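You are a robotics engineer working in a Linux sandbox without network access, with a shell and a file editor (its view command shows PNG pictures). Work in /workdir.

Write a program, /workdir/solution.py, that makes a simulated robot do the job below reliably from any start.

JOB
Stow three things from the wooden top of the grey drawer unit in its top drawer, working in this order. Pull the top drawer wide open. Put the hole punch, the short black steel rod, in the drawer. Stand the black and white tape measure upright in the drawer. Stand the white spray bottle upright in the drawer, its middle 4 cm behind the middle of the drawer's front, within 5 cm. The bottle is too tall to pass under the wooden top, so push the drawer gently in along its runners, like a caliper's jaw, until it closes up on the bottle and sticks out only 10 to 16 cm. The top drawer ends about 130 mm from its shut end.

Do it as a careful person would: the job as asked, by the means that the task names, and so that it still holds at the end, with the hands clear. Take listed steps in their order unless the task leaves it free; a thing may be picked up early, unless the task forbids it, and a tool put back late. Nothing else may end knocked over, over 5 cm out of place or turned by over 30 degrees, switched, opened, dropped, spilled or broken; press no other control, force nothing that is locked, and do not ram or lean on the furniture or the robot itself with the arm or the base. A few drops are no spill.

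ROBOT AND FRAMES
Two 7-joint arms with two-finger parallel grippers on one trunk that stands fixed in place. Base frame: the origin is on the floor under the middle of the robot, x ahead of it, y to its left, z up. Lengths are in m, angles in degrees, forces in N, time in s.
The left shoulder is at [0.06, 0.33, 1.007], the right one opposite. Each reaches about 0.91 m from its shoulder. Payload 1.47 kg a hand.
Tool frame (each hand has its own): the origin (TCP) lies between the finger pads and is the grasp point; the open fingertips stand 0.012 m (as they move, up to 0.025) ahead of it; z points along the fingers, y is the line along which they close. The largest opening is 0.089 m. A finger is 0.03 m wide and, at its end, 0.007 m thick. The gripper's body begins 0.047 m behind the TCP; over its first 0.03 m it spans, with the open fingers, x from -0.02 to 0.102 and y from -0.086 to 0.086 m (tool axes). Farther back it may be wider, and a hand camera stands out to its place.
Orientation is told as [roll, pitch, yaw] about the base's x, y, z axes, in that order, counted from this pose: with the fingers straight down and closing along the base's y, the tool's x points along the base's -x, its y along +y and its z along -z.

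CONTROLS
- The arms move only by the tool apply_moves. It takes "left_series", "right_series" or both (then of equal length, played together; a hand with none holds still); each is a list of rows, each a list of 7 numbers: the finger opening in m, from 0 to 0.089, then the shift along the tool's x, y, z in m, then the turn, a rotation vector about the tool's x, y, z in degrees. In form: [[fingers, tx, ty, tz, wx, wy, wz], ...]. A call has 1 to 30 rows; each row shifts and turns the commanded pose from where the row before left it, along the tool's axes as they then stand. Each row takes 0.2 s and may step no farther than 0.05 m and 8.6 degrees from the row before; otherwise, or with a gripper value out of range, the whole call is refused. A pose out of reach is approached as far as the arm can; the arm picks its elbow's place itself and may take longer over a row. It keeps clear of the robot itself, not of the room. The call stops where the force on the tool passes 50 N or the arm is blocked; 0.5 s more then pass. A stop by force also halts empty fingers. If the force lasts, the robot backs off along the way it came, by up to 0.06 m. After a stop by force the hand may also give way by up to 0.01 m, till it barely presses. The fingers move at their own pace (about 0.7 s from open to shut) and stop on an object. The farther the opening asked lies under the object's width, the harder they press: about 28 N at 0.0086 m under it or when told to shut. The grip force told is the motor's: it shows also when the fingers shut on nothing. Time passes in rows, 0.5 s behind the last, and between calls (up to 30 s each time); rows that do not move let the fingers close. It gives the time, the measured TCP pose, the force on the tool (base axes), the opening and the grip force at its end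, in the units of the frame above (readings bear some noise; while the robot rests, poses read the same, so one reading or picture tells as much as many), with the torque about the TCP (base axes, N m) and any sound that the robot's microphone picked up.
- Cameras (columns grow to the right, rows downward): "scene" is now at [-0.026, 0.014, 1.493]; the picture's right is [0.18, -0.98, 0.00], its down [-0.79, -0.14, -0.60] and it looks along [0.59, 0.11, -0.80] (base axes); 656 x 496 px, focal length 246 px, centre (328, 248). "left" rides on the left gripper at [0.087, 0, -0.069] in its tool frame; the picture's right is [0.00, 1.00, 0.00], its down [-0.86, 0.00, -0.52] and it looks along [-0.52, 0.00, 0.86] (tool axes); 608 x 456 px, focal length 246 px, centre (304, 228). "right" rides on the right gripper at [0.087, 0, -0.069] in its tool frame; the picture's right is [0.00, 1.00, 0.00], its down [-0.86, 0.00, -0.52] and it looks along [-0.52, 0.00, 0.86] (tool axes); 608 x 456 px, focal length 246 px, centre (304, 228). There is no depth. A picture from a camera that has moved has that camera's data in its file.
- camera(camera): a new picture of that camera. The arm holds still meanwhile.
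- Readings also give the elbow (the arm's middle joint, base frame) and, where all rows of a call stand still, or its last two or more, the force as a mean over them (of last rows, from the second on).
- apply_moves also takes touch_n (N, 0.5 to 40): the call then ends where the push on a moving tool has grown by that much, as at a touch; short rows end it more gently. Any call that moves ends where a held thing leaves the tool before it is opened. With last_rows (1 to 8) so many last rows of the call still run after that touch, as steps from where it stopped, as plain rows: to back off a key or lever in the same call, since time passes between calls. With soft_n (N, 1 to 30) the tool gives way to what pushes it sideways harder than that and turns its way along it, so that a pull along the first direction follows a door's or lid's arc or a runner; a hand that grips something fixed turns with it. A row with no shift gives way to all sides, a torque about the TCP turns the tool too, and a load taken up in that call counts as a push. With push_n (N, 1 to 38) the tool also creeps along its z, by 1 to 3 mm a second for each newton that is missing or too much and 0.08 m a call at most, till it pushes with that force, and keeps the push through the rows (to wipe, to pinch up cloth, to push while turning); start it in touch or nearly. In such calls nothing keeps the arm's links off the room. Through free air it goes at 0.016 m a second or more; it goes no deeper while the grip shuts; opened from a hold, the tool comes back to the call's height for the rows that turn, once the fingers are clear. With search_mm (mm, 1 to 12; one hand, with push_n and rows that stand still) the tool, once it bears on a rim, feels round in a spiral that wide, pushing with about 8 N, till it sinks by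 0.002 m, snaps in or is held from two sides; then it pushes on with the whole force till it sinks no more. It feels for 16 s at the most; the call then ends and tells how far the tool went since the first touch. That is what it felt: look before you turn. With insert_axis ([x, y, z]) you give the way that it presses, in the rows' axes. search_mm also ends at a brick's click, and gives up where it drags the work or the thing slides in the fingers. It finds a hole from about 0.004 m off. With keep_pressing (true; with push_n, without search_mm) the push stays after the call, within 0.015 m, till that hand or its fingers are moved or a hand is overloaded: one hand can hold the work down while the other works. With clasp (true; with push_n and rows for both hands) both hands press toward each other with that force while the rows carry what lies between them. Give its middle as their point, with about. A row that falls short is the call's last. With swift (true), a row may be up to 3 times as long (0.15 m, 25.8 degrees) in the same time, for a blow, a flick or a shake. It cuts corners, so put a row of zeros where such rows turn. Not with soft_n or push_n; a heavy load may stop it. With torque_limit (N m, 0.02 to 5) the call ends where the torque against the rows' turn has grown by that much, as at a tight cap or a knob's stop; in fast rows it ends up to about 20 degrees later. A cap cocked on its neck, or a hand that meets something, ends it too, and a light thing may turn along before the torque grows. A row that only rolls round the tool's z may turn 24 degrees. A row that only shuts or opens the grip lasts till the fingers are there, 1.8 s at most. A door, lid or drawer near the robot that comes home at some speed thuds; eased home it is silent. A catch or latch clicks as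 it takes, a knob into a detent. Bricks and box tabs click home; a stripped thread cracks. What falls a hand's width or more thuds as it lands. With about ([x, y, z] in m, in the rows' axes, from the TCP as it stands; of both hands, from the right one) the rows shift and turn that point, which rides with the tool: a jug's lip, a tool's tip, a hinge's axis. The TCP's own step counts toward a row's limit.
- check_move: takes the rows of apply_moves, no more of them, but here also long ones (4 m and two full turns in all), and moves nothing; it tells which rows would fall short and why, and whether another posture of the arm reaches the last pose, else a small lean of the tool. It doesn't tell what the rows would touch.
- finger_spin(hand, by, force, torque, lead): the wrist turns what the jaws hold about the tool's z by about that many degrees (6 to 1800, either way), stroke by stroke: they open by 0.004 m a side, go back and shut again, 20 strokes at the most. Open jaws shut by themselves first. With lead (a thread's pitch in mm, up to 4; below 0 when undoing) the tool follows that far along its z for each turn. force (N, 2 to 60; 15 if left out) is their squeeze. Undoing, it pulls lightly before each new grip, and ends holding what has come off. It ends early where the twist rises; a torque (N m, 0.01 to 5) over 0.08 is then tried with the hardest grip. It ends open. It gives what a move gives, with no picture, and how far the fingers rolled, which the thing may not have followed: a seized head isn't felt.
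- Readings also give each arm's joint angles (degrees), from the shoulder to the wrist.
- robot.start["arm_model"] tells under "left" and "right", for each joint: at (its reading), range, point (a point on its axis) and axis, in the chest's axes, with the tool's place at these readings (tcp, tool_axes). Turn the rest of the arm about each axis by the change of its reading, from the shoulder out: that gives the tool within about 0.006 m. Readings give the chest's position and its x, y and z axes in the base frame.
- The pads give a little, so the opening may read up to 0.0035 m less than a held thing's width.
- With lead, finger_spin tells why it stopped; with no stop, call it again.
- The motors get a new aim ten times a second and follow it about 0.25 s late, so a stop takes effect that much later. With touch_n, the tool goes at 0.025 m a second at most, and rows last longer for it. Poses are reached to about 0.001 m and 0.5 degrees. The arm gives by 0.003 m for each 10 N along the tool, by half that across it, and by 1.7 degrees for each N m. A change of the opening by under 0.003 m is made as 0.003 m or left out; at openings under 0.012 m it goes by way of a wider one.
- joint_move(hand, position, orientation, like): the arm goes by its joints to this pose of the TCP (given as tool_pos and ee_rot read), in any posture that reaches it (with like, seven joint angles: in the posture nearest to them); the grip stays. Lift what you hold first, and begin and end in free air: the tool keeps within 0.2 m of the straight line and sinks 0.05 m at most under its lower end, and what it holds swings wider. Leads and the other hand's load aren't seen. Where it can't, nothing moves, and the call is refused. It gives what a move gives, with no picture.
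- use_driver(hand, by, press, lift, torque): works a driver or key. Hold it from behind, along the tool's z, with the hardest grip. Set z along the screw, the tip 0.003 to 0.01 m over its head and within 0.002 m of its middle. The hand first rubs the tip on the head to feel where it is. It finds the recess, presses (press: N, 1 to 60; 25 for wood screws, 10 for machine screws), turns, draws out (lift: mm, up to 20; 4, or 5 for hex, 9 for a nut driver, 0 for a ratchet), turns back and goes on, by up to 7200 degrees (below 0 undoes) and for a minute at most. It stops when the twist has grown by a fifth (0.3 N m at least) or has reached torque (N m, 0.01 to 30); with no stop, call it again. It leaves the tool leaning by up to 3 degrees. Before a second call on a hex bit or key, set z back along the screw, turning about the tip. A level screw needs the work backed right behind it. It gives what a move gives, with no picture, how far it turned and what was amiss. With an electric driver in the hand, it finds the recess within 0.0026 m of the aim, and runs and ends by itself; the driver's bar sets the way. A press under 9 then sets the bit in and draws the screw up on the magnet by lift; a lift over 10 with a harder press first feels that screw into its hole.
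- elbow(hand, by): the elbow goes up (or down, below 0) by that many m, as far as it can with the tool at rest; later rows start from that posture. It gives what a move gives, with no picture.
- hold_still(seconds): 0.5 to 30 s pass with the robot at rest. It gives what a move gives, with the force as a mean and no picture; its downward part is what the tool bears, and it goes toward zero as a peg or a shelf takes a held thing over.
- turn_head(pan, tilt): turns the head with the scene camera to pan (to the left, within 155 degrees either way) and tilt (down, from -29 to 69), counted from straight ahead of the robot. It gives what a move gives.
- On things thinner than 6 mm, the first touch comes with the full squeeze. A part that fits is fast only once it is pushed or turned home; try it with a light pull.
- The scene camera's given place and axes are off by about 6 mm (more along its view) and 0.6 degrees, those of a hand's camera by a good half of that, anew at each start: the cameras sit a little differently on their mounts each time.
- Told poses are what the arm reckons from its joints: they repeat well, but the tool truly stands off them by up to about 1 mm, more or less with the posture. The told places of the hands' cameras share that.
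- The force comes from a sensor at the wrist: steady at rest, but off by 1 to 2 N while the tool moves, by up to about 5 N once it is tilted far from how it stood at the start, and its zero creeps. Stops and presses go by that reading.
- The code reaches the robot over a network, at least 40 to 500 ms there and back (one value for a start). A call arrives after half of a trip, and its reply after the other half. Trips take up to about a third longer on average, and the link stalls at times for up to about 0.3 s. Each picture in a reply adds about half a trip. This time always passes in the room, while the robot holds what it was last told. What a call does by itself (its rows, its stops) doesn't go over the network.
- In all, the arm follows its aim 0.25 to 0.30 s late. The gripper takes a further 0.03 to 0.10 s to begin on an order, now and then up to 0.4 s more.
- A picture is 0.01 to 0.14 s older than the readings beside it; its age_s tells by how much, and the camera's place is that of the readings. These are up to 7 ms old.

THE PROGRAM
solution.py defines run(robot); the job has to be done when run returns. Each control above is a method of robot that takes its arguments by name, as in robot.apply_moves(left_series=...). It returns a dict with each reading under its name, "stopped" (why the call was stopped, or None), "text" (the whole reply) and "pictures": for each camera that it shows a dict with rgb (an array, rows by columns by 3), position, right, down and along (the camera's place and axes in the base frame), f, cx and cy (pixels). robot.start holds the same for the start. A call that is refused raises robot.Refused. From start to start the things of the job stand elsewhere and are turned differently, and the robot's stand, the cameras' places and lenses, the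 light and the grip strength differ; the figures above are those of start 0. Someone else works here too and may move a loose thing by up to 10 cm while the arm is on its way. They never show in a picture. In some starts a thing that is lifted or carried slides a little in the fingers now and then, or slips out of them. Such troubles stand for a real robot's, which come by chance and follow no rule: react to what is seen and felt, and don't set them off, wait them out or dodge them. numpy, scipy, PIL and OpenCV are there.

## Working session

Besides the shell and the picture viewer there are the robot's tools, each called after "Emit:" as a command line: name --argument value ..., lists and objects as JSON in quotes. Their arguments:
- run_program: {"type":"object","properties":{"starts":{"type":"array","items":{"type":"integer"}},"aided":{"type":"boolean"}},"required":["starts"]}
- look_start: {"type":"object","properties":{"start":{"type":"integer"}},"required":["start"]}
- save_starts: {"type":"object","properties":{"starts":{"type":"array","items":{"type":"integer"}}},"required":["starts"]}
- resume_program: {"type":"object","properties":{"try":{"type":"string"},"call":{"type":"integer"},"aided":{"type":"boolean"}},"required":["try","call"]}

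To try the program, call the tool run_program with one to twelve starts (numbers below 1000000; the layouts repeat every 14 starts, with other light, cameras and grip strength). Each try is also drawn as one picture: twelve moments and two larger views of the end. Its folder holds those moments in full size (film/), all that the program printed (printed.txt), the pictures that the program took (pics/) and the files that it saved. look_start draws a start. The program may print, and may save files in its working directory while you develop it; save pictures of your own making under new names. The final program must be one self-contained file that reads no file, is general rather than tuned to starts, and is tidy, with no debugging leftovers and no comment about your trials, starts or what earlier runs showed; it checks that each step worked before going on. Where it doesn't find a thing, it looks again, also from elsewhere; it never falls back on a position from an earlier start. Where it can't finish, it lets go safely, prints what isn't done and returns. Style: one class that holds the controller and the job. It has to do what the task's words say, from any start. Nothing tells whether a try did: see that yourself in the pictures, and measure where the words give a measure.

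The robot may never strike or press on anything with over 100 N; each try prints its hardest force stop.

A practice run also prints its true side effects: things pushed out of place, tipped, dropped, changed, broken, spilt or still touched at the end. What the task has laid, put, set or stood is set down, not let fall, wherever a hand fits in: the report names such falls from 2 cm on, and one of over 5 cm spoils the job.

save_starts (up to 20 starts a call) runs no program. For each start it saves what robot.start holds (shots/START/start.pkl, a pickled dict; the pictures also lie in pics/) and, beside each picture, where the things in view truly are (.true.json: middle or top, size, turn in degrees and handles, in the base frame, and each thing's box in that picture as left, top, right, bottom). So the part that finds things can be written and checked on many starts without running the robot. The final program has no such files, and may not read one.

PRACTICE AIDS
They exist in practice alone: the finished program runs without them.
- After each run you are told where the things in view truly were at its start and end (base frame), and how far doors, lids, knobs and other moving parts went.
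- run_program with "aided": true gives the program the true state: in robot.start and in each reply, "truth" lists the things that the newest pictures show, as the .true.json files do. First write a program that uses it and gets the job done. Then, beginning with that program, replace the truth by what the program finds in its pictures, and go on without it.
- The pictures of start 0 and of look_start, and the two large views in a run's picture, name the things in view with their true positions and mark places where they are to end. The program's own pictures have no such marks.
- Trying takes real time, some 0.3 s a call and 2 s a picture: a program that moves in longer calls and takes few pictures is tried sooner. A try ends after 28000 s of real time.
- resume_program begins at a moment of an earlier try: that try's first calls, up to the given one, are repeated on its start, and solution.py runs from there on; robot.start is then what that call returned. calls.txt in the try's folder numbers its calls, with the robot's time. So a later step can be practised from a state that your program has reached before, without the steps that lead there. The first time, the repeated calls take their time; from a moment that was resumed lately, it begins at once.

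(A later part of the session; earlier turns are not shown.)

Emit:
run_program --starts '[0,10,11,12]' --aided true

```text
start 0: the program ran to its end; ended at 296 s after 167 calls; force stops 0; side effects: none; picture: runs/013_start0/film.png
truly, at the start (base frame, m): top drawer middle [0.775, -0.05, 0.779], slid to 0.0 (shut 0.0, open 0.475); hole punch middle [0.648, -0.053, 0.901], turned 180.0 degrees; tape measure middle [0.794, -0.032, 0.928], turned 16.0 degrees; spray bottle middle [0.674, 0.178, 1.03], turned 98.0 degrees; spray bottle trigger middle [0.68, 0.142, 1.12], turned to -0.0 degrees (shut 0.0, open 20.0)
truly, at the end (base frame, m): top drawer middle [0.651, -0.05, 0.779], slid to 0.1237 (shut 0.0, open 0.475); spray bottle middle [0.513, -0.054, 0.895], turned 90.0 degrees; spray bottle trigger middle [0.512, -0.09, 0.986], turned to -0.0 degrees (shut 0.0, open 20.0)
truly, parts that move: top drawer slides from 0 (shut) to 475 (open) mm: 0 at the start, 0 to 394.5 on the way, 123.7 at the end; spray bottle trigger turns from 0 (shut) to 20 (open) degrees: -0 at the start, -0 to -0 on the way, -0 at the end; second drawer slides from 0 (shut) to 475 (open) mm: 0 at the start, 0 to 0 on the way, 0 at the end; third drawer slides from 0 (shut) to 475 (open) mm: 0 at the start, 0 to 0 on the way, 0 at the end
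The job is done.

start 10: the program ran to its end; ended at 357 s after 193 calls; force stops 0; side effects: none; picture: runs/013_start10/film.png
truly, at the start (base frame, m): top drawer middle [0.775, -0.05, 0.779], slid to 0.0 (shut 0.0, open 0.475); hole punch middle [0.648, -0.053, 0.901], turned 180.0 degrees; tape measure middle [0.754, -0.073, 0.928], turned -89.0 degrees; spray bottle middle [0.709, 0.07, 1.03], turned -108.0 degrees; spray bottle trigger middle [0.72, 0.105, 1.12], turned to -0.0 degrees (shut 0.0, open 20.0)
truly, at the end (base frame, m): top drawer middle [0.65, -0.05, 0.779], slid to 0.1249 (shut 0.0, open 0.475); tape measure middle [0.622, 0.079, 0.794], turned -60.0 degrees; spray bottle middle [0.513, -0.05, 0.895], turned -90.0 degrees
truly, parts that move: top drawer slides from 0 (shut) to 475 (open) mm: 0 at the start, 0 to 396.2 on the way, 124.9 at the end; spray bottle trigger turns from 0 (shut) to 20 (open) degrees: -0 at the start, -0 to -0 on the way, -0 at the end; second drawer slides from 0 (shut) to 475 (open) mm: 0 at the start, 0 to 0 on the way, 0 at the end; third drawer slides from 0 (shut) to 475 (open) mm: 0 at the start, 0 to 0 on the way, 0 at the end
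Trouble: the tape measure is not where it was seen before.
Trouble: the right hand did not arrive: out of reach.
The job is done.

start 11: the program ran to its end; ended at 704 s after 390 calls; force stops 0; side effects: none; picture: runs/013_start11/film.png
truly, at the start (base frame, m): top drawer middle [0.725, -0.05, 0.779], slid to 0.0 (shut 0.0, open 0.475); hole punch middle [0.598, -0.053, 0.901], turned 180.0 degrees; tape measure middle [0.803, 0.131, 0.928], turned 70.0 degrees; spray bottle middle [0.601, 0.061, 1.03], turned 12.0 degrees; spray bottle trigger middle [0.565, 0.053, 1.12], turned to -0.0 degrees (shut 0.0, open 20.0)
truly, at the end (base frame, m): top drawer middle [0.6, -0.05, 0.779], slid to 0.1253 (shut 0.0, open 0.475); tape measure middle [0.807, 0.135, 0.928], turned 71.0 degrees; spray bottle middle [0.463, -0.056, 0.895], turned 90.0 degrees; spray bottle trigger middle [0.462, -0.093, 0.986], turned to -0.0 degrees (shut 0.0, open 20.0)
truly, parts that move: top drawer slides from 0 (shut) to 475 (open) mm: 0 at the start, 0 to 344.8 on the way, 125.3 at the end; spray bottle trigger turns from 0 (shut) to 20 (open) degrees: -0 at the start, -0 to -0 on the way, -0 at the end; second drawer slides from 0 (shut) to 475 (open) mm: 0 at the start, 0 to 0 on the way, 0 at the end; third drawer slides from 0 (shut) to 475 (open) mm: 0 at the start, 0 to 0 on the way, 0 at the end
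Trouble: the right hand did not arrive: stopped in row 20 (right hand): the held thing left the tool; the commanded pose is now the measured one.
Trouble: no hand gets at the hole punch.
Trouble: no hand gets at the hole punch.
Trouble: no hand gets at the hole punch.
Trouble: no hand gets at the hole punch.
Trouble: no hand gets at the hole punch.
Trouble: no hand gets at the hole punch.
Trouble: no hand gets at the hole punch.
Trouble: no hand gets at the hole punch.
Trouble: no hand gets at the hole punch.
Trouble: the spray bottle is not where it was seen before.
Trouble: the spray bottle is not where it was seen before.
Trouble: the spray bottle is not where it was seen before.
Trouble: the tape measure slid in the jaws.
Trouble: the tape measure slid in the jaws.
Trouble: the tape measure slid in the jaws.
Trouble: the tape measure slid in the jaws.
Trouble: the tape measure slid in the jaws.
Trouble: the tape measure slid in the jaws.
Not done: stow the hole punch; stow the tape measure.

start 12: the program ran to its end; ended at 292 s after 149 calls; force stops 0; side effects: none; picture: runs/013_start12/film.png
truly, at the start (base frame, m): top drawer middle [0.725, -0.05, 0.779], slid to 0.0 (shut 0.0, open 0.475); hole punch middle [0.598, -0.053, 0.901], turned 180.0 degrees; tape measure middle [0.518, -0.084, 0.928], turned 6.0 degrees; spray bottle middle [0.61, 0.098, 1.03], turned 89.0 degrees; spray bottle trigger middle [0.609, 0.061, 1.12], turned to -0.0 degrees (shut 0.0, open 20.0)
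truly, at the end (base frame, m): top drawer middle [0.6, -0.05, 0.779], slid to 0.125 (shut 0.0, open 0.475); tape measure middle [0.563, 0.081, 0.794], turned 0.0 degrees; spray bottle middle [0.462, -0.069, 0.895], turned 87.0 degrees; spray bottle trigger middle [0.46, -0.105, 0.986], turned to -0.0 degrees (shut 0.0, open 20.0)
truly, parts that move: top drawer slides from 0 (shut) to 475 (open) mm: 0 at the start, 0 to 344.7 on the way, 125 at the end; spray bottle trigger turns from 0 (shut) to 20 (open) degrees: -0 at the start, -0 to -0 on the way, -0 at the end; second drawer slides from 0 (shut) to 475 (open) mm: 0 at the start, 0 to 0 on the way, 0 at the end; third drawer slides from 0 (shut) to 475 (open) mm: 0 at the start, 0 to 0 on the way, 0 at the end
The job is done.
```

```bash
cd /workdir/runs; for k in 0 10 12 11; do echo "== $k"; grep -v "^  *[0-9]" 013_start$k/log.txt | grep -v CHECK | cut -c1-260 | head -75; done
```

```text
== 0
UNIT [-0.9, 1.2, -1.2]
SURVEY 5 open 0.0000/0.0 hole @[0.109, 0.003, 0.0] e[0, 7, -1] 1° tilt88 up1.0 | tape @[0.257, 0.022, 0.0] e[2, 5, -1] 6° tilt1 up1.0 | spray@[0.137, 0.23, 0.0] e[2, 0, -1] -2° tilt0 up1.0 ['spra 467', 'tape 73', 'hole 22'] cpu 3.5
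UNIT [0.1, 1.2, -0.1]
SURVEY 8 open 0.3950/0.3945 hole @[0.107, 0.003, 0.0] e[-1, 7, 0] 2° tilt88 up1.0 | tape @[0.256, 0.022, 0.0] e[2, 5, 0] 6° tilt1 up1.0 | spray@[0.137, 0.23, 0.0] e[3, 0, 0] -2° tilt0 up1.0 ['spra 480', 'tape 73', 'hole 22'] cpu 2.8
PLAN hole punch right z [-0.01, 0.17, -0.98] x [0.04, -0.98, -0.17] [0.0, 0.0, 0.006] 0.012 cpu 1.3
INSPECT 9 hole @[0.107, 0.002, 0.0] e[-1, 6, 0] 4° tilt88 up1.0 sc 10.7 ag 0.91 mv 1 before [-1, 7, 0] 2° tilt88 up1.0
INSPECT 10 hole @[0.108, 0.002, 0.0] e[0, 6, 0] 2° tilt88 up1.0 sc 10.0 ag 0.91 mv 1 before [-1, 6, 0] 4° tilt88 up1.0
INSPECT 11 hole @[0.108, 0.002, 0.0] e[0, 6, 0] 4° tilt88 up1.0 sc 7.6 ag 0.65 mv 0 before [0, 6, 0] 2° tilt88 up1.0
SURVEY 14 open 0.3950/0.3945 hole @[-0.09, 0.129, -0.135] e[0, 6, 0] 2° tilt88 up1.0 | tape @[0.255, 0.02, 0.0] e[1, 3, 0] 6° tilt1 up1.0 | spray@[0.137, 0.23, 0.0] e[3, 0, 0] -2° tilt0 up1.0 ['spra 476', 'tape 72', 'hole 26'] cpu 3.0
PLAN tape measure right z [0.6, 0.24, -0.77] x [0.71, 0.29, 0.64] [0.0, 0.0, 0.035] 0.032 cpu 0.9
INSPECT 15 tape @[0.253, 0.017, 0.0] e[-1, 0, 0] 3° tilt1 up1.0 sc 32.0 ag 0.94 mv 4 before [1, 3, 0] 6° tilt1 up1.0
INSPECT 16 tape @[0.254, 0.016, 0.0] e[0, -1, 0] 0° tilt1 up1.0 sc 36.6 ag 0.95 mv 1 before [-1, 0, 0] 3° tilt1 up1.0
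INSPECT 17 tape @[0.255, 0.016, 0.0] e[1, -1, 0] 0° tilt1 up1.0 sc 51.3 ag 0.96 mv 1 before [0, -1, 0] 0° tilt1 up1.0
LOAD 18 tape @[0.256, 0.015, 0.018] e[0, 0, -7] -0° tilt0 up1.0 sc 31.2 ag 0.96 mv 8 nominal [0, 0, 1] -0° tilt0 up1.0
  JM right 162.5 [-1.8, -52.0, -16.6, 123.3, 10.5, 92.6, 122.8] None
SURVEY 21 open 0.3950/0.3945 hole @[-0.09, 0.129, -0.135] e[0, 6, 0] 2° tilt88 up1.0 | tape @[-0.089, -0.131, -0.135] e[0, -1, -1] 0° tilt1 up1.0 | spray@[0.137, 0.23, 0.0] e[3, 0, 0] -2° tilt0 up1.0 ['spra 470', 'tape 64', 'hole 26'] cpu 2.7
PLAN spray bottle left z [0.09, -0.76, -0.64] x [-0.07, 0.64, -0.77] [-0.004, 0.0, 0.252] 0.027 cpu 0.7
INSPECT 24 spray@[0.136, 0.229, 0.0] e[2, -1, 0] 0° tilt0 up1.0 sc 425.0 ag 0.75 mv 1 before [3, 0, 0] -2° tilt0 up1.0
INSPECT 27 spray@[0.136, 0.229, 0.0] e[2, -1, 0] 0° tilt0 up1.0 sc 433.2 ag 0.66 mv 0 before [2, -1, 0] 0° tilt0 up1.0
INSPECT 30 spray@[0.136, 0.229, 0.0] e[2, -1, 0] 0° tilt0 up1.0 sc 409.0 ag 0.57 mv 0 before [2, -1, 0] 0° tilt0 up1.0
LOAD 33 spray@[0.137, 0.224, 0.023] e[-1, 8, 1] 0° tilt7 up1.0 sc 375.2 ag 0.74 mv 7 nominal [-2, 14, 2] 0° tilt7 up1.0
MOVED 202.1 spray bottle (0.242, -0.064, 0.9, 90.0, 7) -> (0.241, -0.094, 0.895, 78.0, 0)
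SURVEY 36 open 0.3950/0.3945 hole @[-0.09, 0.129, -0.135] e[0, 6, 0] 2° tilt88 up1.0 | tape @[-0.089, -0.131, -0.135] e[0, -1, -1] 0° tilt1 up1.0 | spray@[-0.296, -0.042, -0.135] e[2, 0, 0] -0° tilt0 up1.0 ['spra 125', 'tape 61', 'hole 26'] cpu 3.1
PLAN spray bottle left z [0.0, 0.0, -1.0] x [-0.22, -0.98, 0.0] [0.0, 0.0, 0.252] 0.027 cpu 1.2
INSPECT 39 spray@[-0.296, -0.042, -0.135] e[2, 0, 0] -0° tilt0 up1.0 sc 142.9 ag 0.67 mv 0 before [2, 0, 0] -0° tilt0 up1.0
INSPECT 42 spray@[-0.297, -0.041, -0.135] e[1, 1, 0] -0° tilt0 up1.0 sc 159.4 ag 0.68 mv 1 before [2, 0, 0] -0° tilt0 up1.0
INSPECT 45 spray@[-0.297, -0.042, -0.135] e[1, 0, 0] -0° tilt0 up1.0 sc 220.9 ag 0.59 mv 1 before [1, 1, 0] -0° tilt0 up1.0
LOAD 48 spray@[-0.298, -0.04, -0.112] e[-1, 2, -2] -0° tilt0 up1.0 sc 217.4 ag 0.68 mv 1 nominal [-1, 2, -1] -0° tilt0 up1.0
SURVEY 51 open 0.3950/0.3945 hole @[-0.09, 0.129, -0.135] e[0, 6, 0] 2° tilt88 up1.0 | tape @[-0.089, -0.131, -0.135] e[0, -1, -1] 0° tilt1 up1.0 | spray@[-0.296, -0.001, -0.135] e[-1, 0, 0] -0° tilt0 up1.0 ['spra 113', 'tape 60', 'hole 26'] cpu 3.0
SURVEY 54 open 0.1242/0.1237 hole @[0.181, 0.129, -0.135] e[0, 6, 0] 2° tilt88 up1.0 | tape @[0.182, -0.131, -0.135] e[0, -1, -1] 0° tilt1 up1.0 | spray@[-0.025, -0.001, -0.135] e[2, 1, 0] -0° tilt0 up1.0 ['spra 277'] cpu 1.9
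The job is done.
== 10
UNIT [-2.1, -1.3, 1.3]
SURVEY 5 open 0.0000/0.0 hole @[0.108, 0.005, 0.0] e[-3, 7, 1] 0° tilt88 up1.0 | tape @[0.217, -0.022, 0.0] e[0, 0, 2] -3° tilt1 up1.0 | spray@[0.172, 0.116, 0.0] e[2, -2, 1] 1° tilt0 up1.0 ['spra 365', 'tape 88', 'hole 21'] cpu 3.9
UNIT [0.3, -1.3, 0.2]
SURVEY 8 open 0.3970/0.3962 hole @[0.108, 0.005, 0.0] e[0, 7, 0] 0° tilt88 up1.0 | tape @[0.216, -0.022, 0.0] e[2, 0, 1] -5° tilt1 up1.0 | spray@[0.172, 0.116, 0.0] e[4, -2, 0] 2° tilt0 up1.0 ['spra 357', 'tape 87', 'hole 22'] cpu 3.5
PLAN hole punch right z [-0.0, 0.34, -0.94] x [0.01, -0.94, -0.34] [0.0, 0.0, 0.006] 0.012 cpu 1.0
INSPECT 9 hole @[0.11, 0.001, 0.0] e[2, 3, 0] 2° tilt88 up1.0 sc 9.9 ag 0.91 mv 4 before [0, 7, 0] 0° tilt88 up1.0
INSPECT 10 hole @[0.111, -0.001, 0.0] e[3, 1, 0] 2° tilt88 up1.0 sc 9.1 ag 0.90 mv 2 before [2, 3, 0] 2° tilt88 up1.0
INSPECT 11 hole @[0.111, -0.002, 0.0] e[3, 0, 0] 4° tilt88 up1.0 sc 5.8 ag 0.59 mv 1 before [3, 1, 0] 2° tilt88 up1.0
SURVEY 14 open 0.3970/0.3962 hole @[-0.09, 0.13, -0.135] e[0, -1, 0] 2° tilt88 up1.0 | tape @[0.216, -0.022, 0.0] e[2, 0, 1] -3° tilt1 up1.0 | spray@[0.172, 0.116, 0.0] e[4, -2, 0] 2° tilt0 up1.0 ['spra 357', 'tape 88', 'hole 27'] cpu 3.3
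PLAN tape measure right z [0.02, 0.64, -0.77] x [-0.03, -0.77, -0.64] [0.0, 0.0, 0.035] 0.032 cpu 0.7
INSPECT 15 tape @[0.216, -0.026, 0.0] e[2, -4, 1] -2° tilt1 up1.0 sc 28.2 ag 0.88 mv 4 before [2, 0, 1] -3° tilt1 up1.0
INSPECT 16 tape @[0.218, -0.026, 0.0] e[4, -4, 1] -0° tilt1 up1.0 sc 22.2 ag 0.89 mv 2 before [2, -4, 1] -2° tilt1 up1.0
INSPECT 17 tape @[0.218, -0.026, 0.0] e[4, -4, 1] -0° tilt1 up1.0 sc 9.4 ag 0.72 mv 0 before [4, -4, 1] -0° tilt1 up1.0
Trouble: the tape measure is not where it was seen before.
Trouble: the right hand did not arrive: out of reach.
SURVEY 20 open 0.3970/0.3962 hole @[-0.09, 0.13, -0.135] e[0, -1, 0] 2° tilt88 up1.0 | tape @[0.215, -0.023, 0.0] e[1, -1, 1] -2° tilt1 up1.0 | spray@[0.171, 0.116, 0.0] e[3, -2, 0] 2° tilt0 up1.0 ['spra 352', 'tape 88', 'hole 27'] cpu 3.3
PLAN tape measure right z [0.01, 0.77, -0.64] x [0.01, 0.64, 0.77] [0.0, 0.0, 0.035] 0.032 cpu 0.6
INSPECT 21 tape @[0.215, -0.021, 0.0] e[1, 1, 1] -2° tilt1 up1.0 sc 32.9 ag 0.91 mv 2 before [1, -1, 1] -2° tilt1 up1.0
INSPECT 22 tape @[0.214, -0.022, 0.0] e[0, 0, 1] -2° tilt1 up1.0 sc 35.3 ag 0.87 mv 1 before [1, 1, 1] -2° tilt1 up1.0
INSPECT 23 tape @[0.214, -0.022, 0.0] e[0, 0, 1] -2° tilt1 up1.0 sc 48.2 ag 0.93 mv 0 before [0, 0, 1] -2° tilt1 up1.0
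LOAD 24 tape @[0.213, -0.02, 0.012] e[0, 2, -13] -0° tilt1 up1.0 sc 30.0 ag 0.97 mv 13 nominal [0, 0, -1] -0° tilt1 up1.0
  JM right 205.8 [-2.4, -51.8, -16.6, 123.4, 11.0, 92.5, 122.6] None
SURVEY 27 open 0.3970/0.3962 hole @[-0.09, 0.13, -0.135] e[0, -1, 0] 2° tilt88 up1.0 | tape @[-0.19, 0.131, -0.135] e[0, 0, 0] 0° tilt1 up1.0 | spray@[0.171, 0.116, 0.0] e[3, -2, 0] 2° tilt0 up1.0 ['spra 361', 'tape 66', 'hole 28'] cpu 3.2
PLAN spray bottle left z [0.82, 0.38, -0.42] x [-0.38, -0.18, -0.91] [0.005, -0.006, 0.191] 0.027 cpu 1.2
INSPECT 30 spray@[0.172, 0.115, 0.0] e[4, -3, 0] 4° tilt0 up1.0 sc 226.6 ag 0.87 mv 1 before [3, -2, 0] 2° tilt0 up1.0
INSPECT 33 spray@[0.17, 0.114, 0.0] e[2, -4, 0] 4° tilt0 up1.0 sc 213.6 ag 0.86 mv 2 before [4, -3, 0] 4° tilt0 up1.0
INSPECT 36 spray@[0.169, 0.112, 0.0] e[1, -6, 0] 5° tilt0 up1.0 sc 192.6 ag 0.83 mv 2 before [2, -4, 0] 4° tilt0 up1.0
LOAD 39 spray@[0.171, 0.115, 0.021] e[0, 2, 1] 5° tilt0 up1.0 sc 161.6 ag 0.81 mv 4 nominal [-1, 1, 5] 5° tilt0 up1.0
SURVEY 42 open 0.3970/0.3962 hole @[-0.09, 0.13, -0.135] e[0, -1, 0] 2° tilt88 up1.0 | tape @[-0.19, 0.131, -0.135] e[0, 0, 0] 0° tilt1 up1.0 | spray@[-0.099, 0.001, -0.135] e[1, 1, 0] 5° tilt0 up1.0 ['spra 161', 'tape 62', 'hole 25'] cpu 3.2
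PLAN spray bottle left z [0.0, 0.0, -1.0] x [-0.5, -0.87, -0.0] [0.0, 0.0, 0.252] 0.027 cpu 1.0
INSPECT 45 spray@[-0.095, -0.001, -0.135] e[5, 0, 0] -1° tilt0 up1.0 sc 97.9 ag 0.84 mv 4 before [1, 1, 0] 5° tilt0 up1.0
INSPECT 48 spray@[-0.095, 0.0, -0.135] e[5, 1, 0] -3° tilt0 up1.0 sc 107.6 ag 0.88 mv 1 before [5, 0, 0] -1° tilt0 up1.0
INSPECT 51 spray@[-0.093, 0.0, -0.135] e[7, 1, 0] -1° tilt0 up1.0 sc 111.3 ag 0.87 mv 2 before [5, 1, 0] -3° tilt0 up1.0
LOAD 54 spray@[-0.098, -0.002, -0.113] e[0, 0, -2] 0° tilt0 up1.0 sc 60.1 ag 0.94 mv 3 nominal [1, 1, 1] 0° tilt0 up1.0
SURVEY 57 open 0.3970/0.3962 hole @[-0.09, 0.13, -0.135] e[0, -1, 0] 2° tilt88 up1.0 | tape @[-0.19, 0.131, -0.135] e[0, 0, 0] 0° tilt1 up1.0 | spray@[-0.297, 0.001, -0.135] e[0, 3, 0] -0° tilt0 up1.0 ['spra 98', 'tape 69', 'hole 28'] cpu 3.2
SURVEY 60 open 0.1254/0.1249 hole @[0.182, 0.13, -0.135] e[-1, -1, 0] 2° tilt88 up1.0 | tape @[0.082, 0.131, -0.135] e[0, 0, 0] 0° tilt1 up1.0 | spray@[-0.025, 0.001, -0.135] e[2, 3, 0] -0° tilt0 up1.0 ['spra 242'] cpu 1.6
The job is done.
== 12
  JM left 13.6 [-2.2, -51.9, -16.5, 123.3, 10.7, 92.7, 122.8] None
UNIT [0.4, 1.2, -3.8]
SURVEY 5 open 0.0000/0.0 hole @[0.106, 0.0, 0.0] e[-2, 4, -4] 0° tilt88 up1.0 | tape @[0.028, -0.035, 0.0] e[0, 0, -3] 2° tilt1 up1.0 | spray@[0.121, 0.148, 0.0] e[1, -2, -4] -0° tilt0 up1.0 ['spra 551', 'tape 91', 'hole 16'] cpu 3.6
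UNIT [0.3, 1.2, 0.1]
SURVEY 8 open 0.3451/0.3447 hole @[0.105, -0.001, 0.0] e[-3, 3, 0] 0° tilt88 up1.0 | tape @[0.029, -0.034, 0.0] e[1, 1, 1] 4° tilt1 up1.0 | spray@[0.121, 0.148, 0.0] e[1, -2, 0] -0° tilt0 up1.0 ['spra 569', 'tape 80', 'hole 16'] cpu 3.7
PLAN hole punch right z [0.0, 0.0, -1.0] x [-0.34, -0.94, 0.0] [0.0, 0.0, 0.006] 0.012 cpu 2.8
INSPECT 9 hole @[0.109, -0.005, 0.0] e[1, -1, 0] 3° tilt88 up1.0 sc 10.6 ag 0.91 mv 6 before [-3, 3, 0] 0° tilt88 up1.0
INSPECT 10 hole @[0.109, -0.005, 0.0] e[1, -1, 0] 3° tilt88 up1.0 sc 10.4 ag 0.90 mv 0 before [1, -1, 0] 3° tilt88 up1.0
INSPECT 11 hole @[0.107, -0.004, 0.0] e[-1, 0, 0] 4° tilt88 up1.0 sc 9.6 ag 0.84 mv 2 before [1, -1, 0] 3° tilt88 up1.0
MOVED 118.3 hole punch (0.598, -0.053, 0.901, 180.0, 88) -> (0.599, -0.051, 0.901, 158.0, 88)
  JM right 143.6 [-2.3, -52.1, -16.5, 123.4, 10.7, 92.5, 122.6] None
SURVEY 14 open 0.3451/0.3441 hole @[-0.093, -0.124, -0.135] e[-3, 5, 0] 2° tilt88 up1.0 | tape @[0.029, -0.034, 0.0] e[1, 1, 1] 2° tilt1 up1.0 | spray@[0.122, 0.148, 0.0] e[2, -2, 0] -0° tilt0 up1.0 ['spra 570', 'tape 87', 'hole 26'] cpu 3.8
PLAN tape measure right z [0.0, 0.0, -1.0] x [0.99, 0.15, 0.0] [0.0, 0.0, 0.035] 0.032 cpu 1.9
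INSPECT 15 tape @[0.032, -0.033, 0.0] e[4, 2, 1] 3° tilt1 up1.0 sc 30.3 ag 0.88 mv 3 before [1, 1, 1] 2° tilt1 up1.0
INSPECT 16 tape @[0.034, -0.033, 0.0] e[6, 2, 1] 1° tilt1 up1.0 sc 33.3 ag 0.86 mv 2 before [4, 2, 1] 3° tilt1 up1.0
INSPECT 17 tape @[0.036, -0.033, 0.0] e[8, 2, 1] -0° tilt1 up1.0 sc 36.9 ag 0.89 mv 2 before [6, 2, 1] 1° tilt1 up1.0
LOAD 18 tape @[0.025, -0.035, 0.015] e[-2, 0, -9] 0° tilt0 up1.0 sc 22.4 ag 0.88 mv 13 nominal [7, 1, 0] 0° tilt0 up1.0
SURVEY 21 open 0.3451/0.3441 hole @[-0.093, -0.124, -0.135] e[-3, 5, 0] 2° tilt88 up1.0 | tape @[-0.139, 0.13, -0.135] e[7, 0, 0] -0° tilt1 up1.0 | spray@[0.122, 0.148, 0.0] e[2, -2, 0] -0° tilt0 up1.0 ['spra 563', 'tape 72', 'hole 27'] cpu 3.7
PLAN spray bottle left z [-0.02, -0.64, -0.77] x [0.02, 0.77, -0.64] [-0.003, 0.0, 0.252] 0.027 cpu 0.9
INSPECT 24 spray@[0.12, 0.148, 0.0] e[0, -2, 0] -0° tilt0 up1.0 sc 538.9 ag 0.79 mv 2 before [2, -2, 0] -0° tilt0 up1.0
INSPECT 27 spray@[0.12, 0.148, 0.0] e[0, -2, 0] 1° tilt0 up1.0 sc 528.2 ag 0.72 mv 0 before [0, -2, 0] -0° tilt0 up1.0
INSPECT 30 spray@[0.12, 0.148, 0.0] e[0, -2, 0] 1° tilt0 up1.0 sc 466.2 ag 0.53 mv 0 before [0, -2, 0] 1° tilt0 up1.0
LOAD 33 spray@[0.119, 0.146, 0.022] e[-1, -1, -1] -0° tilt2 up1.0 sc 446.0 ag 0.62 mv 5 nominal [-1, 1, 3] -0° tilt2 up1.0
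MOVED 237.0 spray bottle (0.244, -0.056, 0.897, 90.0, 3) -> (0.244, -0.069, 0.895, 86.0, 0)
SURVEY 36 open 0.3451/0.3441 hole @[-0.093, -0.124, -0.135] e[-3, 5, 0] 2° tilt88 up1.0 | tape @[-0.139, 0.13, -0.135] e[7, 0, 0] -0° tilt1 up1.0 | spray@[-0.244, -0.017, -0.135] e[2, 0, 0] 0° tilt0 up1.0 ['spra 118', 'tape 73', 'hole 22'] cpu 3.2
SURVEY 39 open 0.1257/0.125 hole @[0.126, -0.124, -0.135] e[-3, 5, 0] 2° tilt88 up1.0 | tape @[0.08, 0.13, -0.135] e[7, 0, 0] -0° tilt1 up1.0 | spray@[-0.025, -0.017, -0.135] e[3, 0, 0] -1° tilt0 up1.0 ['spra 245'] cpu 1.9
The job is done.
== 11
UNIT [2.9, -2.5, -1.2]
SURVEY 5 open 0.0000/0.0 hole @[0.106, 0.001, 0.0] e[0, 2, -1] 2° tilt88 up1.0 | tape @[0.312, 0.18, 0.0] e[1, -3, -1] -2° tilt1 up1.0 | spray@[0.112, 0.111, 0.0] e[0, -3, -1] 0° tilt0 up1.0 ['spra 430', 'tape 88', 'hole 20'] cpu 3.5
UNIT [-0.1, -2.5, -0.3]
SURVEY 8 open 0.3453/0.3447 hole @[0.108, 0.003, 0.0] e[0, 4, 0] 2° tilt88 up1.0 | tape @[0.313, 0.18, 0.0] e[0, -3, 0] -1° tilt1 up1.0 | spray@[0.113, 0.111, 0.0] e[-2, -3, 0] 0° tilt0 up1.0 ['spra 422', 'tape 90', 'hole 21'] cpu 3.6
PLAN hole punch right z [-0.01, 0.34, -0.94] x [0.03, -0.94, -0.34] [0.0, 0.0, 0.006] 0.012 cpu 0.9
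INSPECT 9 hole @[0.111, 0.003, 0.0] e[3, 4, 0] 2° tilt88 up1.0 sc 9.8 ag 0.91 mv 3 before [0, 4, 0] 2° tilt88 up1.0
INSPECT 10 hole @[0.111, 0.003, 0.0] e[3, 4, 0] 4° tilt88 up1.0 sc 9.0 ag 0.90 mv 0 before [3, 4, 0] 2° tilt88 up1.0
INSPECT 11 hole @[0.111, 0.002, 0.0] e[3, 3, 0] 4° tilt88 up1.0 sc 6.5 ag 0.68 mv 1 before [3, 4, 0] 4° tilt88 up1.0
MOVED 102.5 hole punch (0.598, -0.053, 0.901, 180.0, 88) -> (0.602, -0.052, 0.901, -179.0, 88)
Trouble: the right hand did not arrive: stopped in row 20 (right hand): the held thing left the tool; the commanded pose is now the measured one.
SURVEY 14 open 0.3453/0.3447 hole @[-0.02, 0.073, -0.135] e[-1, -5, -1] 1° tilt89 up1.0 | tape @[0.314, 0.18, 0.0] e[1, -3, 0] 0° tilt1 up1.0 | spray@[0.113, 0.111, 0.0] e[-2, -3, 0] 0° tilt0 up1.0 ['spra 425', 'tape 92', 'hole 25'] cpu 3.8
PLAN hole punch None cpu 0.1
Trouble: no hand gets at the hole punch.
SURVEY 17 open 0.3453/0.3447 hole @[-0.02, 0.073, -0.135] e[-1, -5, -1] 1° tilt89 up1.0 | tape @[0.314, 0.18, 0.0] e[1, -3, 0] 0° tilt1 up1.0 | spray@[0.113, 0.111, 0.0] e[-2, -3, 0] 0° tilt0 up1.0 ['spra 424', 'tape 92', 'hole 24'] cpu 3.6
PLAN hole punch None cpu 0.1
Trouble: no hand gets at the hole punch.
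SURVEY 20 open 0.3453/0.3447 hole @[-0.02, 0.075, -0.135] e[-1, -3, -1] 1° tilt89 up1.0 | tape @[0.314, 0.18, 0.0] e[1, -3, 0] 0° tilt1 up1.0 | spray@[0.113, 0.111, 0.0] e[-2, -3, 0] 0° tilt0 up1.0 ['spra 424', 'tape 93', 'hole 24'] cpu 3.7
PLAN hole punch None cpu 0.1
Trouble: no hand gets at the hole punch.
SURVEY 23 open 0.3453/0.3447 hole @[-0.02, 0.075, -0.135] e[-1, -3, -1] 1° tilt89 up1.0 | tape @[0.314, 0.18, 0.0] e[1, -3, 0] 0° tilt1 up1.0 | spray@[0.113, 0.111, 0.0] e[-2, -3, 0] 0° tilt0 up1.0 ['spra 424', 'tape 92', 'hole 24'] cpu 3.6
PLAN hole punch None cpu 0.1
Trouble: no hand gets at the hole punch.
SURVEY 26 open 0.3453/0.3447 hole @[-0.02, 0.073, -0.135] e[-1, -5, -1] 1° tilt89 up1.0 | tape @[0.314, 0.18, 0.0] e[1, -3, 0] 0° tilt1 up1.0 | spray@[0.113, 0.111, 0.0] e[-2, -3, 0] 0° tilt0 up1.0 ['spra 424', 'tape 92', 'hole 24'] cpu 3.7
PLAN hole punch None cpu 0.1
Trouble: no hand gets at the hole punch.
SURVEY 29 open 0.3453/0.3447 hole @[-0.02, 0.075, -0.135] e[-1, -3, -1] 1° tilt89 up1.0 | tape @[0.314, 0.18, 0.0] e[1, -3, 0] 0° tilt1 up1.0 | spray@[0.113, 0.111, 0.0] e[-2, -3, 0] 0° tilt0 up1.0 ['spra 423', 'tape 92', 'hole 25'] cpu 3.6
PLAN hole punch None cpu 0.1
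Trouble: no hand gets at the hole punch.
SURVEY 32 open 0.3453/0.3447 hole @[-0.02, 0.075, -0.135] e[-1, -3, -1] 1° tilt89 up1.0 | tape @[0.314, 0.18, 0.0] e[1, -3, 0] 0° tilt1 up1.0 | spray@[0.113, 0.111, 0.0] e[-2, -3, 0] 0° tilt0 up1.0 ['spra 424', 'tape 92', 'hole 24'] cpu 3.5
PLAN hole punch None cpu 0.1
Trouble: no hand gets at the hole punch.
SURVEY 35 open 0.3453/0.3447 hole @[-0.02, 0.075, -0.135] e[-1, -3, -1] 1° tilt89 up1.0 | tape @[0.314, 0.18, 0.0] e[1, -3, 0] 0° tilt1 up1.0 | spray@[0.113, 0.111, 0.0] e[-2, -3, 0] 0° tilt0 up1.0 ['spra 426', 'tape 92', 'hole 25'] cpu 3.4
PLAN hole punch None cpu 0.1
Trouble: no hand gets at the hole punch.
SURVEY 38 open 0.3453/0.3447 hole @[-0.02, 0.074, -0.135] e[-1, -4, -1] 1° tilt89 up1.0 | tape @[0.314, 0.18, 0.0] e[1, -3, 0] 0° tilt1 up1.0 | spray@[0.113, 0.111, 0.0] e[-2, -3, 0] 0° tilt0 up1.0 ['spra 424', 'tape 92', 'hole 25'] cpu 3.7
PLAN hole punch None cpu 0.2
Trouble: no hand gets at the hole punch.
SURVEY 41 open 0.3453/0.3447 hole @[-0.021, 0.072, -0.135] e[-2, -6, -1] 1° tilt89 up1.0 | tape @[0.314, 0.18, 0.0] e[1, -3, 0] 0° tilt1 up1.0 | spray@[0.113, 0.111, 0.0] e[-2, -3, 0] 0° tilt0 up1.0 ['spra 423', 'tape 92', 'hole 24'] cpu 3.6
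PLAN tape measure None cpu 8.6
PLAN spray bottle right z [0.49, 0.1, -0.87] x [0.85, 0.18, 0.5] [-0.011, 0.0, 0.252] 0.027 cpu 1.1
INSPECT 44 spray@[0.111, 0.113, 0.0] e[-4, -1, 0] 0° tilt0 up1.0 sc 430.3 ag 0.73 mv 3 before [-2, -3, 0] 0° tilt0 up1.0
INSPECT 47 spray@[0.112, 0.116, 0.0] e[-3, 2, 0] 0° tilt0 up1.0 sc 442.5 ag 0.77 mv 3 before [-4, -1, 0] 0° tilt0 up1.0
INSPECT 50 spray@[0.111, 0.115, 0.0] e[-4, 1, 0] 3° tilt0 up1.0 sc 355.7 ag 0.48 mv 1 before [-3, 2, 0] 0° tilt0 up1.0
Trouble: the spray bottle is not where it was seen before.
SURVEY 53 open 0.3453/0.3447 hole @[-0.02, 0.072, -0.135] e[-1, -6, -1] 1° tilt89 up1.0 | tape @[0.313, 0.18, 0.0] e[0, -3, 0] 0° tilt1 up1.0 | spray@[0.112, 0.112, 0.0] e[-3, -2, 0] 2° tilt0 up1.0 ['spra 427', 'tape 90', 'hole 24'] cpu 3.8
PLAN tape measure None cpu 8.7
PLAN spray bottle right z [0.49, 0.12, -0.87] x [0.84, 0.2, 0.5] [-0.011, 0.0, 0.252] 0.027 cpu 1.1
INSPECT 56 spray@[0.112, 0.116, 0.0] e[-3, 2, 0] 2° tilt0 up1.0 sc 428.0 ag 0.83 mv 4 before [-3, -2, 0] 2° tilt0 up1.0
INSPECT 59 spray@[0.112, 0.116, 0.0] e[-3, 2, 0] 2° tilt0 up1.0 sc 437.8 ag 0.71 mv 0 before [-3, 2, 0] 2° tilt0 up1.0
INSPECT 62 spray@[0.111, 0.115, 0.0] e[-4, 1, 0] 3° tilt0 up1.0 sc 358.0 ag 0.48 mv 1 before [-3, 2, 0] 2° tilt0 up1.0
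Trouble: the spray bottle is not where it was seen before.
SURVEY 65 open 0.3453/0.3447 hole @[-0.02, 0.072, -0.135] e[-1, -6, -1] 1° tilt89 up1.0 | tape @[0.313, 0.18, 0.0] e[0, -3, 0] 0° tilt1 up1.0 | spray@[0.112, 0.112, 0.0] e[-3, -2, 0] 0° tilt0 up1.0 ['spra 426', 'tape 90', 'hole 25'] cpu 3.8
PLAN tape measure None cpu 8.7
PLAN spray bottle right z [0.49, 0.1, -0.87] x [0.85, 0.18, 0.5] [-0.011, 0.0, 0.252] 0.027 cpu 1.1
INSPECT 68 spray@[0.112, 0.114, 0.0] e[-3, 0, 0] -2° tilt0 up1.0 sc 429.6 ag 0.75 mv 2 before [-3, -2, 0] 0° tilt0 up1.0
INSPECT 71 spray@[0.113, 0.116, 0.0] e[-2, 2, 0] 0° tilt0 up1.0 sc 438.9 ag 0.74 mv 2 before [-3, 0, 0] -2° tilt0 up1.0
INSPECT 74 spray@[0.111, 0.115, 0.0] e[-4, 1, 0] 3° tilt0 up1.0 sc 356.9 ag 0.48 mv 2 before [-2, 2, 0] 0° tilt0 up1.0
Trouble: the spray bottle is not where it was seen before.
SURVEY 77 open 0.3453/0.3447 hole @[-0.02, 0.072, -0.135] e[-1, -6, -1] 1° tilt89 up1.0 | tape @[0.313, 0.18, 0.0] e[0, -3, 0] 2° tilt1 up1.0 | spray@[0.113, 0.112, 0.0] e[-2, -2, 0] 0° tilt0 up1.0 ['spra 426', 'tape 90', 'hole 25'] cpu 3.6
PLAN tape measure None cpu 8.4
PLAN spray bottle right z [0.49, 0.1, -0.87] x [0.85, 0.18, 0.5] [-0.011, 0.0, 0.252] 0.027 cpu 1.0
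INSPECT 80 spray@[0.112, 0.115, 0.0] e[-3, 1, 0] 0° tilt0 up1.0 sc 430.1 ag 0.80 mv 3 before [-2, -2, 0] 0° tilt0 up1.0
INSPECT 83 spray@[0.112, 0.115, 0.0] e[-3, 1, 0] 0° tilt0 up1.0 sc 444.4 ag 0.71 mv 0 before [-3, 1, 0] 0° tilt0 up1.0
INSPECT 86 spray@[0.111, 0.115, 0.0] e[-4, 1, 0] 3° tilt0 up1.0 sc 360.8 ag 0.51 mv 1 before [-3, 1, 0] 0° tilt0 up1.0
LOAD 89 spray@[0.111, 0.114, 0.027] e[-4, -1, 3] 0° tilt0 up1.0 sc 312.5 ag 0.76 mv 2 nominal [-4, -1, 1] 0° tilt0 up1.0
SURVEY 92 open 0.3453/0.3447 hole @[-0.02, 0.07, -0.135] e[-1, -8, -1] 1° tilt89 up1.0 | tape @[0.313, 0.18, 0.0] e[0, -3, 0] 0° tilt1 up1.0 | spray@[0.142, -0.075, 0.0] e[-3, -2, 0] 0° tilt0 up1.0 ['spra 391', 'tape 94', 'hole 25'] cpu 3.6
PLAN tape measure left z [0.47, -0.17, -0.87] x [0.82, -0.29, 0.5] [0.0, 0.0, 0.03] 0.072 cpu 0.8
INSPECT 93 tape @[0.314, 0.184, 0.0] e[1, 1, 0] 0° tilt1 up1.0 sc 31.8 ag 0.94 mv 4 before [0, -3, 0] 0° tilt1 up1.0
INSPECT 94 tape @[0.315, 0.183, 0.0] e[2, 0, 0] 0° tilt1 up1.0 sc 38.1 ag 0.96 mv 1 before [1, 1, 0] 0° tilt1 up1.0
INSPECT 95 tape @[0.314, 0.183, 0.0] e[1, 0, 0] -1° tilt1 up1.0 sc 54.1 ag 0.89 mv 1 before [2, 0, 0] 0° tilt1 up1.0
LOAD 96 tape @[0.301, 0.188, 0.003] e[-14, 5, -22] 1° tilt0 up1.0 BAD sc 51.7 ag 0.96 mv 27 nominal [0, 0, 1] 1° tilt0 up1.0
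Trouble: the tape measure slid in the jaws.
  JM left 385.9 [-2.2, -51.9, -16.5, 123.4, 10.7, 92.6, 122.8] None
SURVEY 99 open 0.3453/0.3447 hole @[-0.02, 0.072, -0.135] e[-1, -6, -1] 1° tilt89 up1.0 | tape @[0.314, 0.18, 0.0] e[0, -2, 0] 2° tilt1 up1.0 | spray@[0.142, -0.076, 0.0] e[-3, -3, 0] -1° tilt0 up1.0 ['spra 395', 'tape 93', 'hole 25'] cpu 3.7
PLAN tape measure left z [0.48, -0.16, -0.87] x [0.82, -0.27, 0.5] [0.0, 0.0, 0.03] 0.072 cpu 0.8
```

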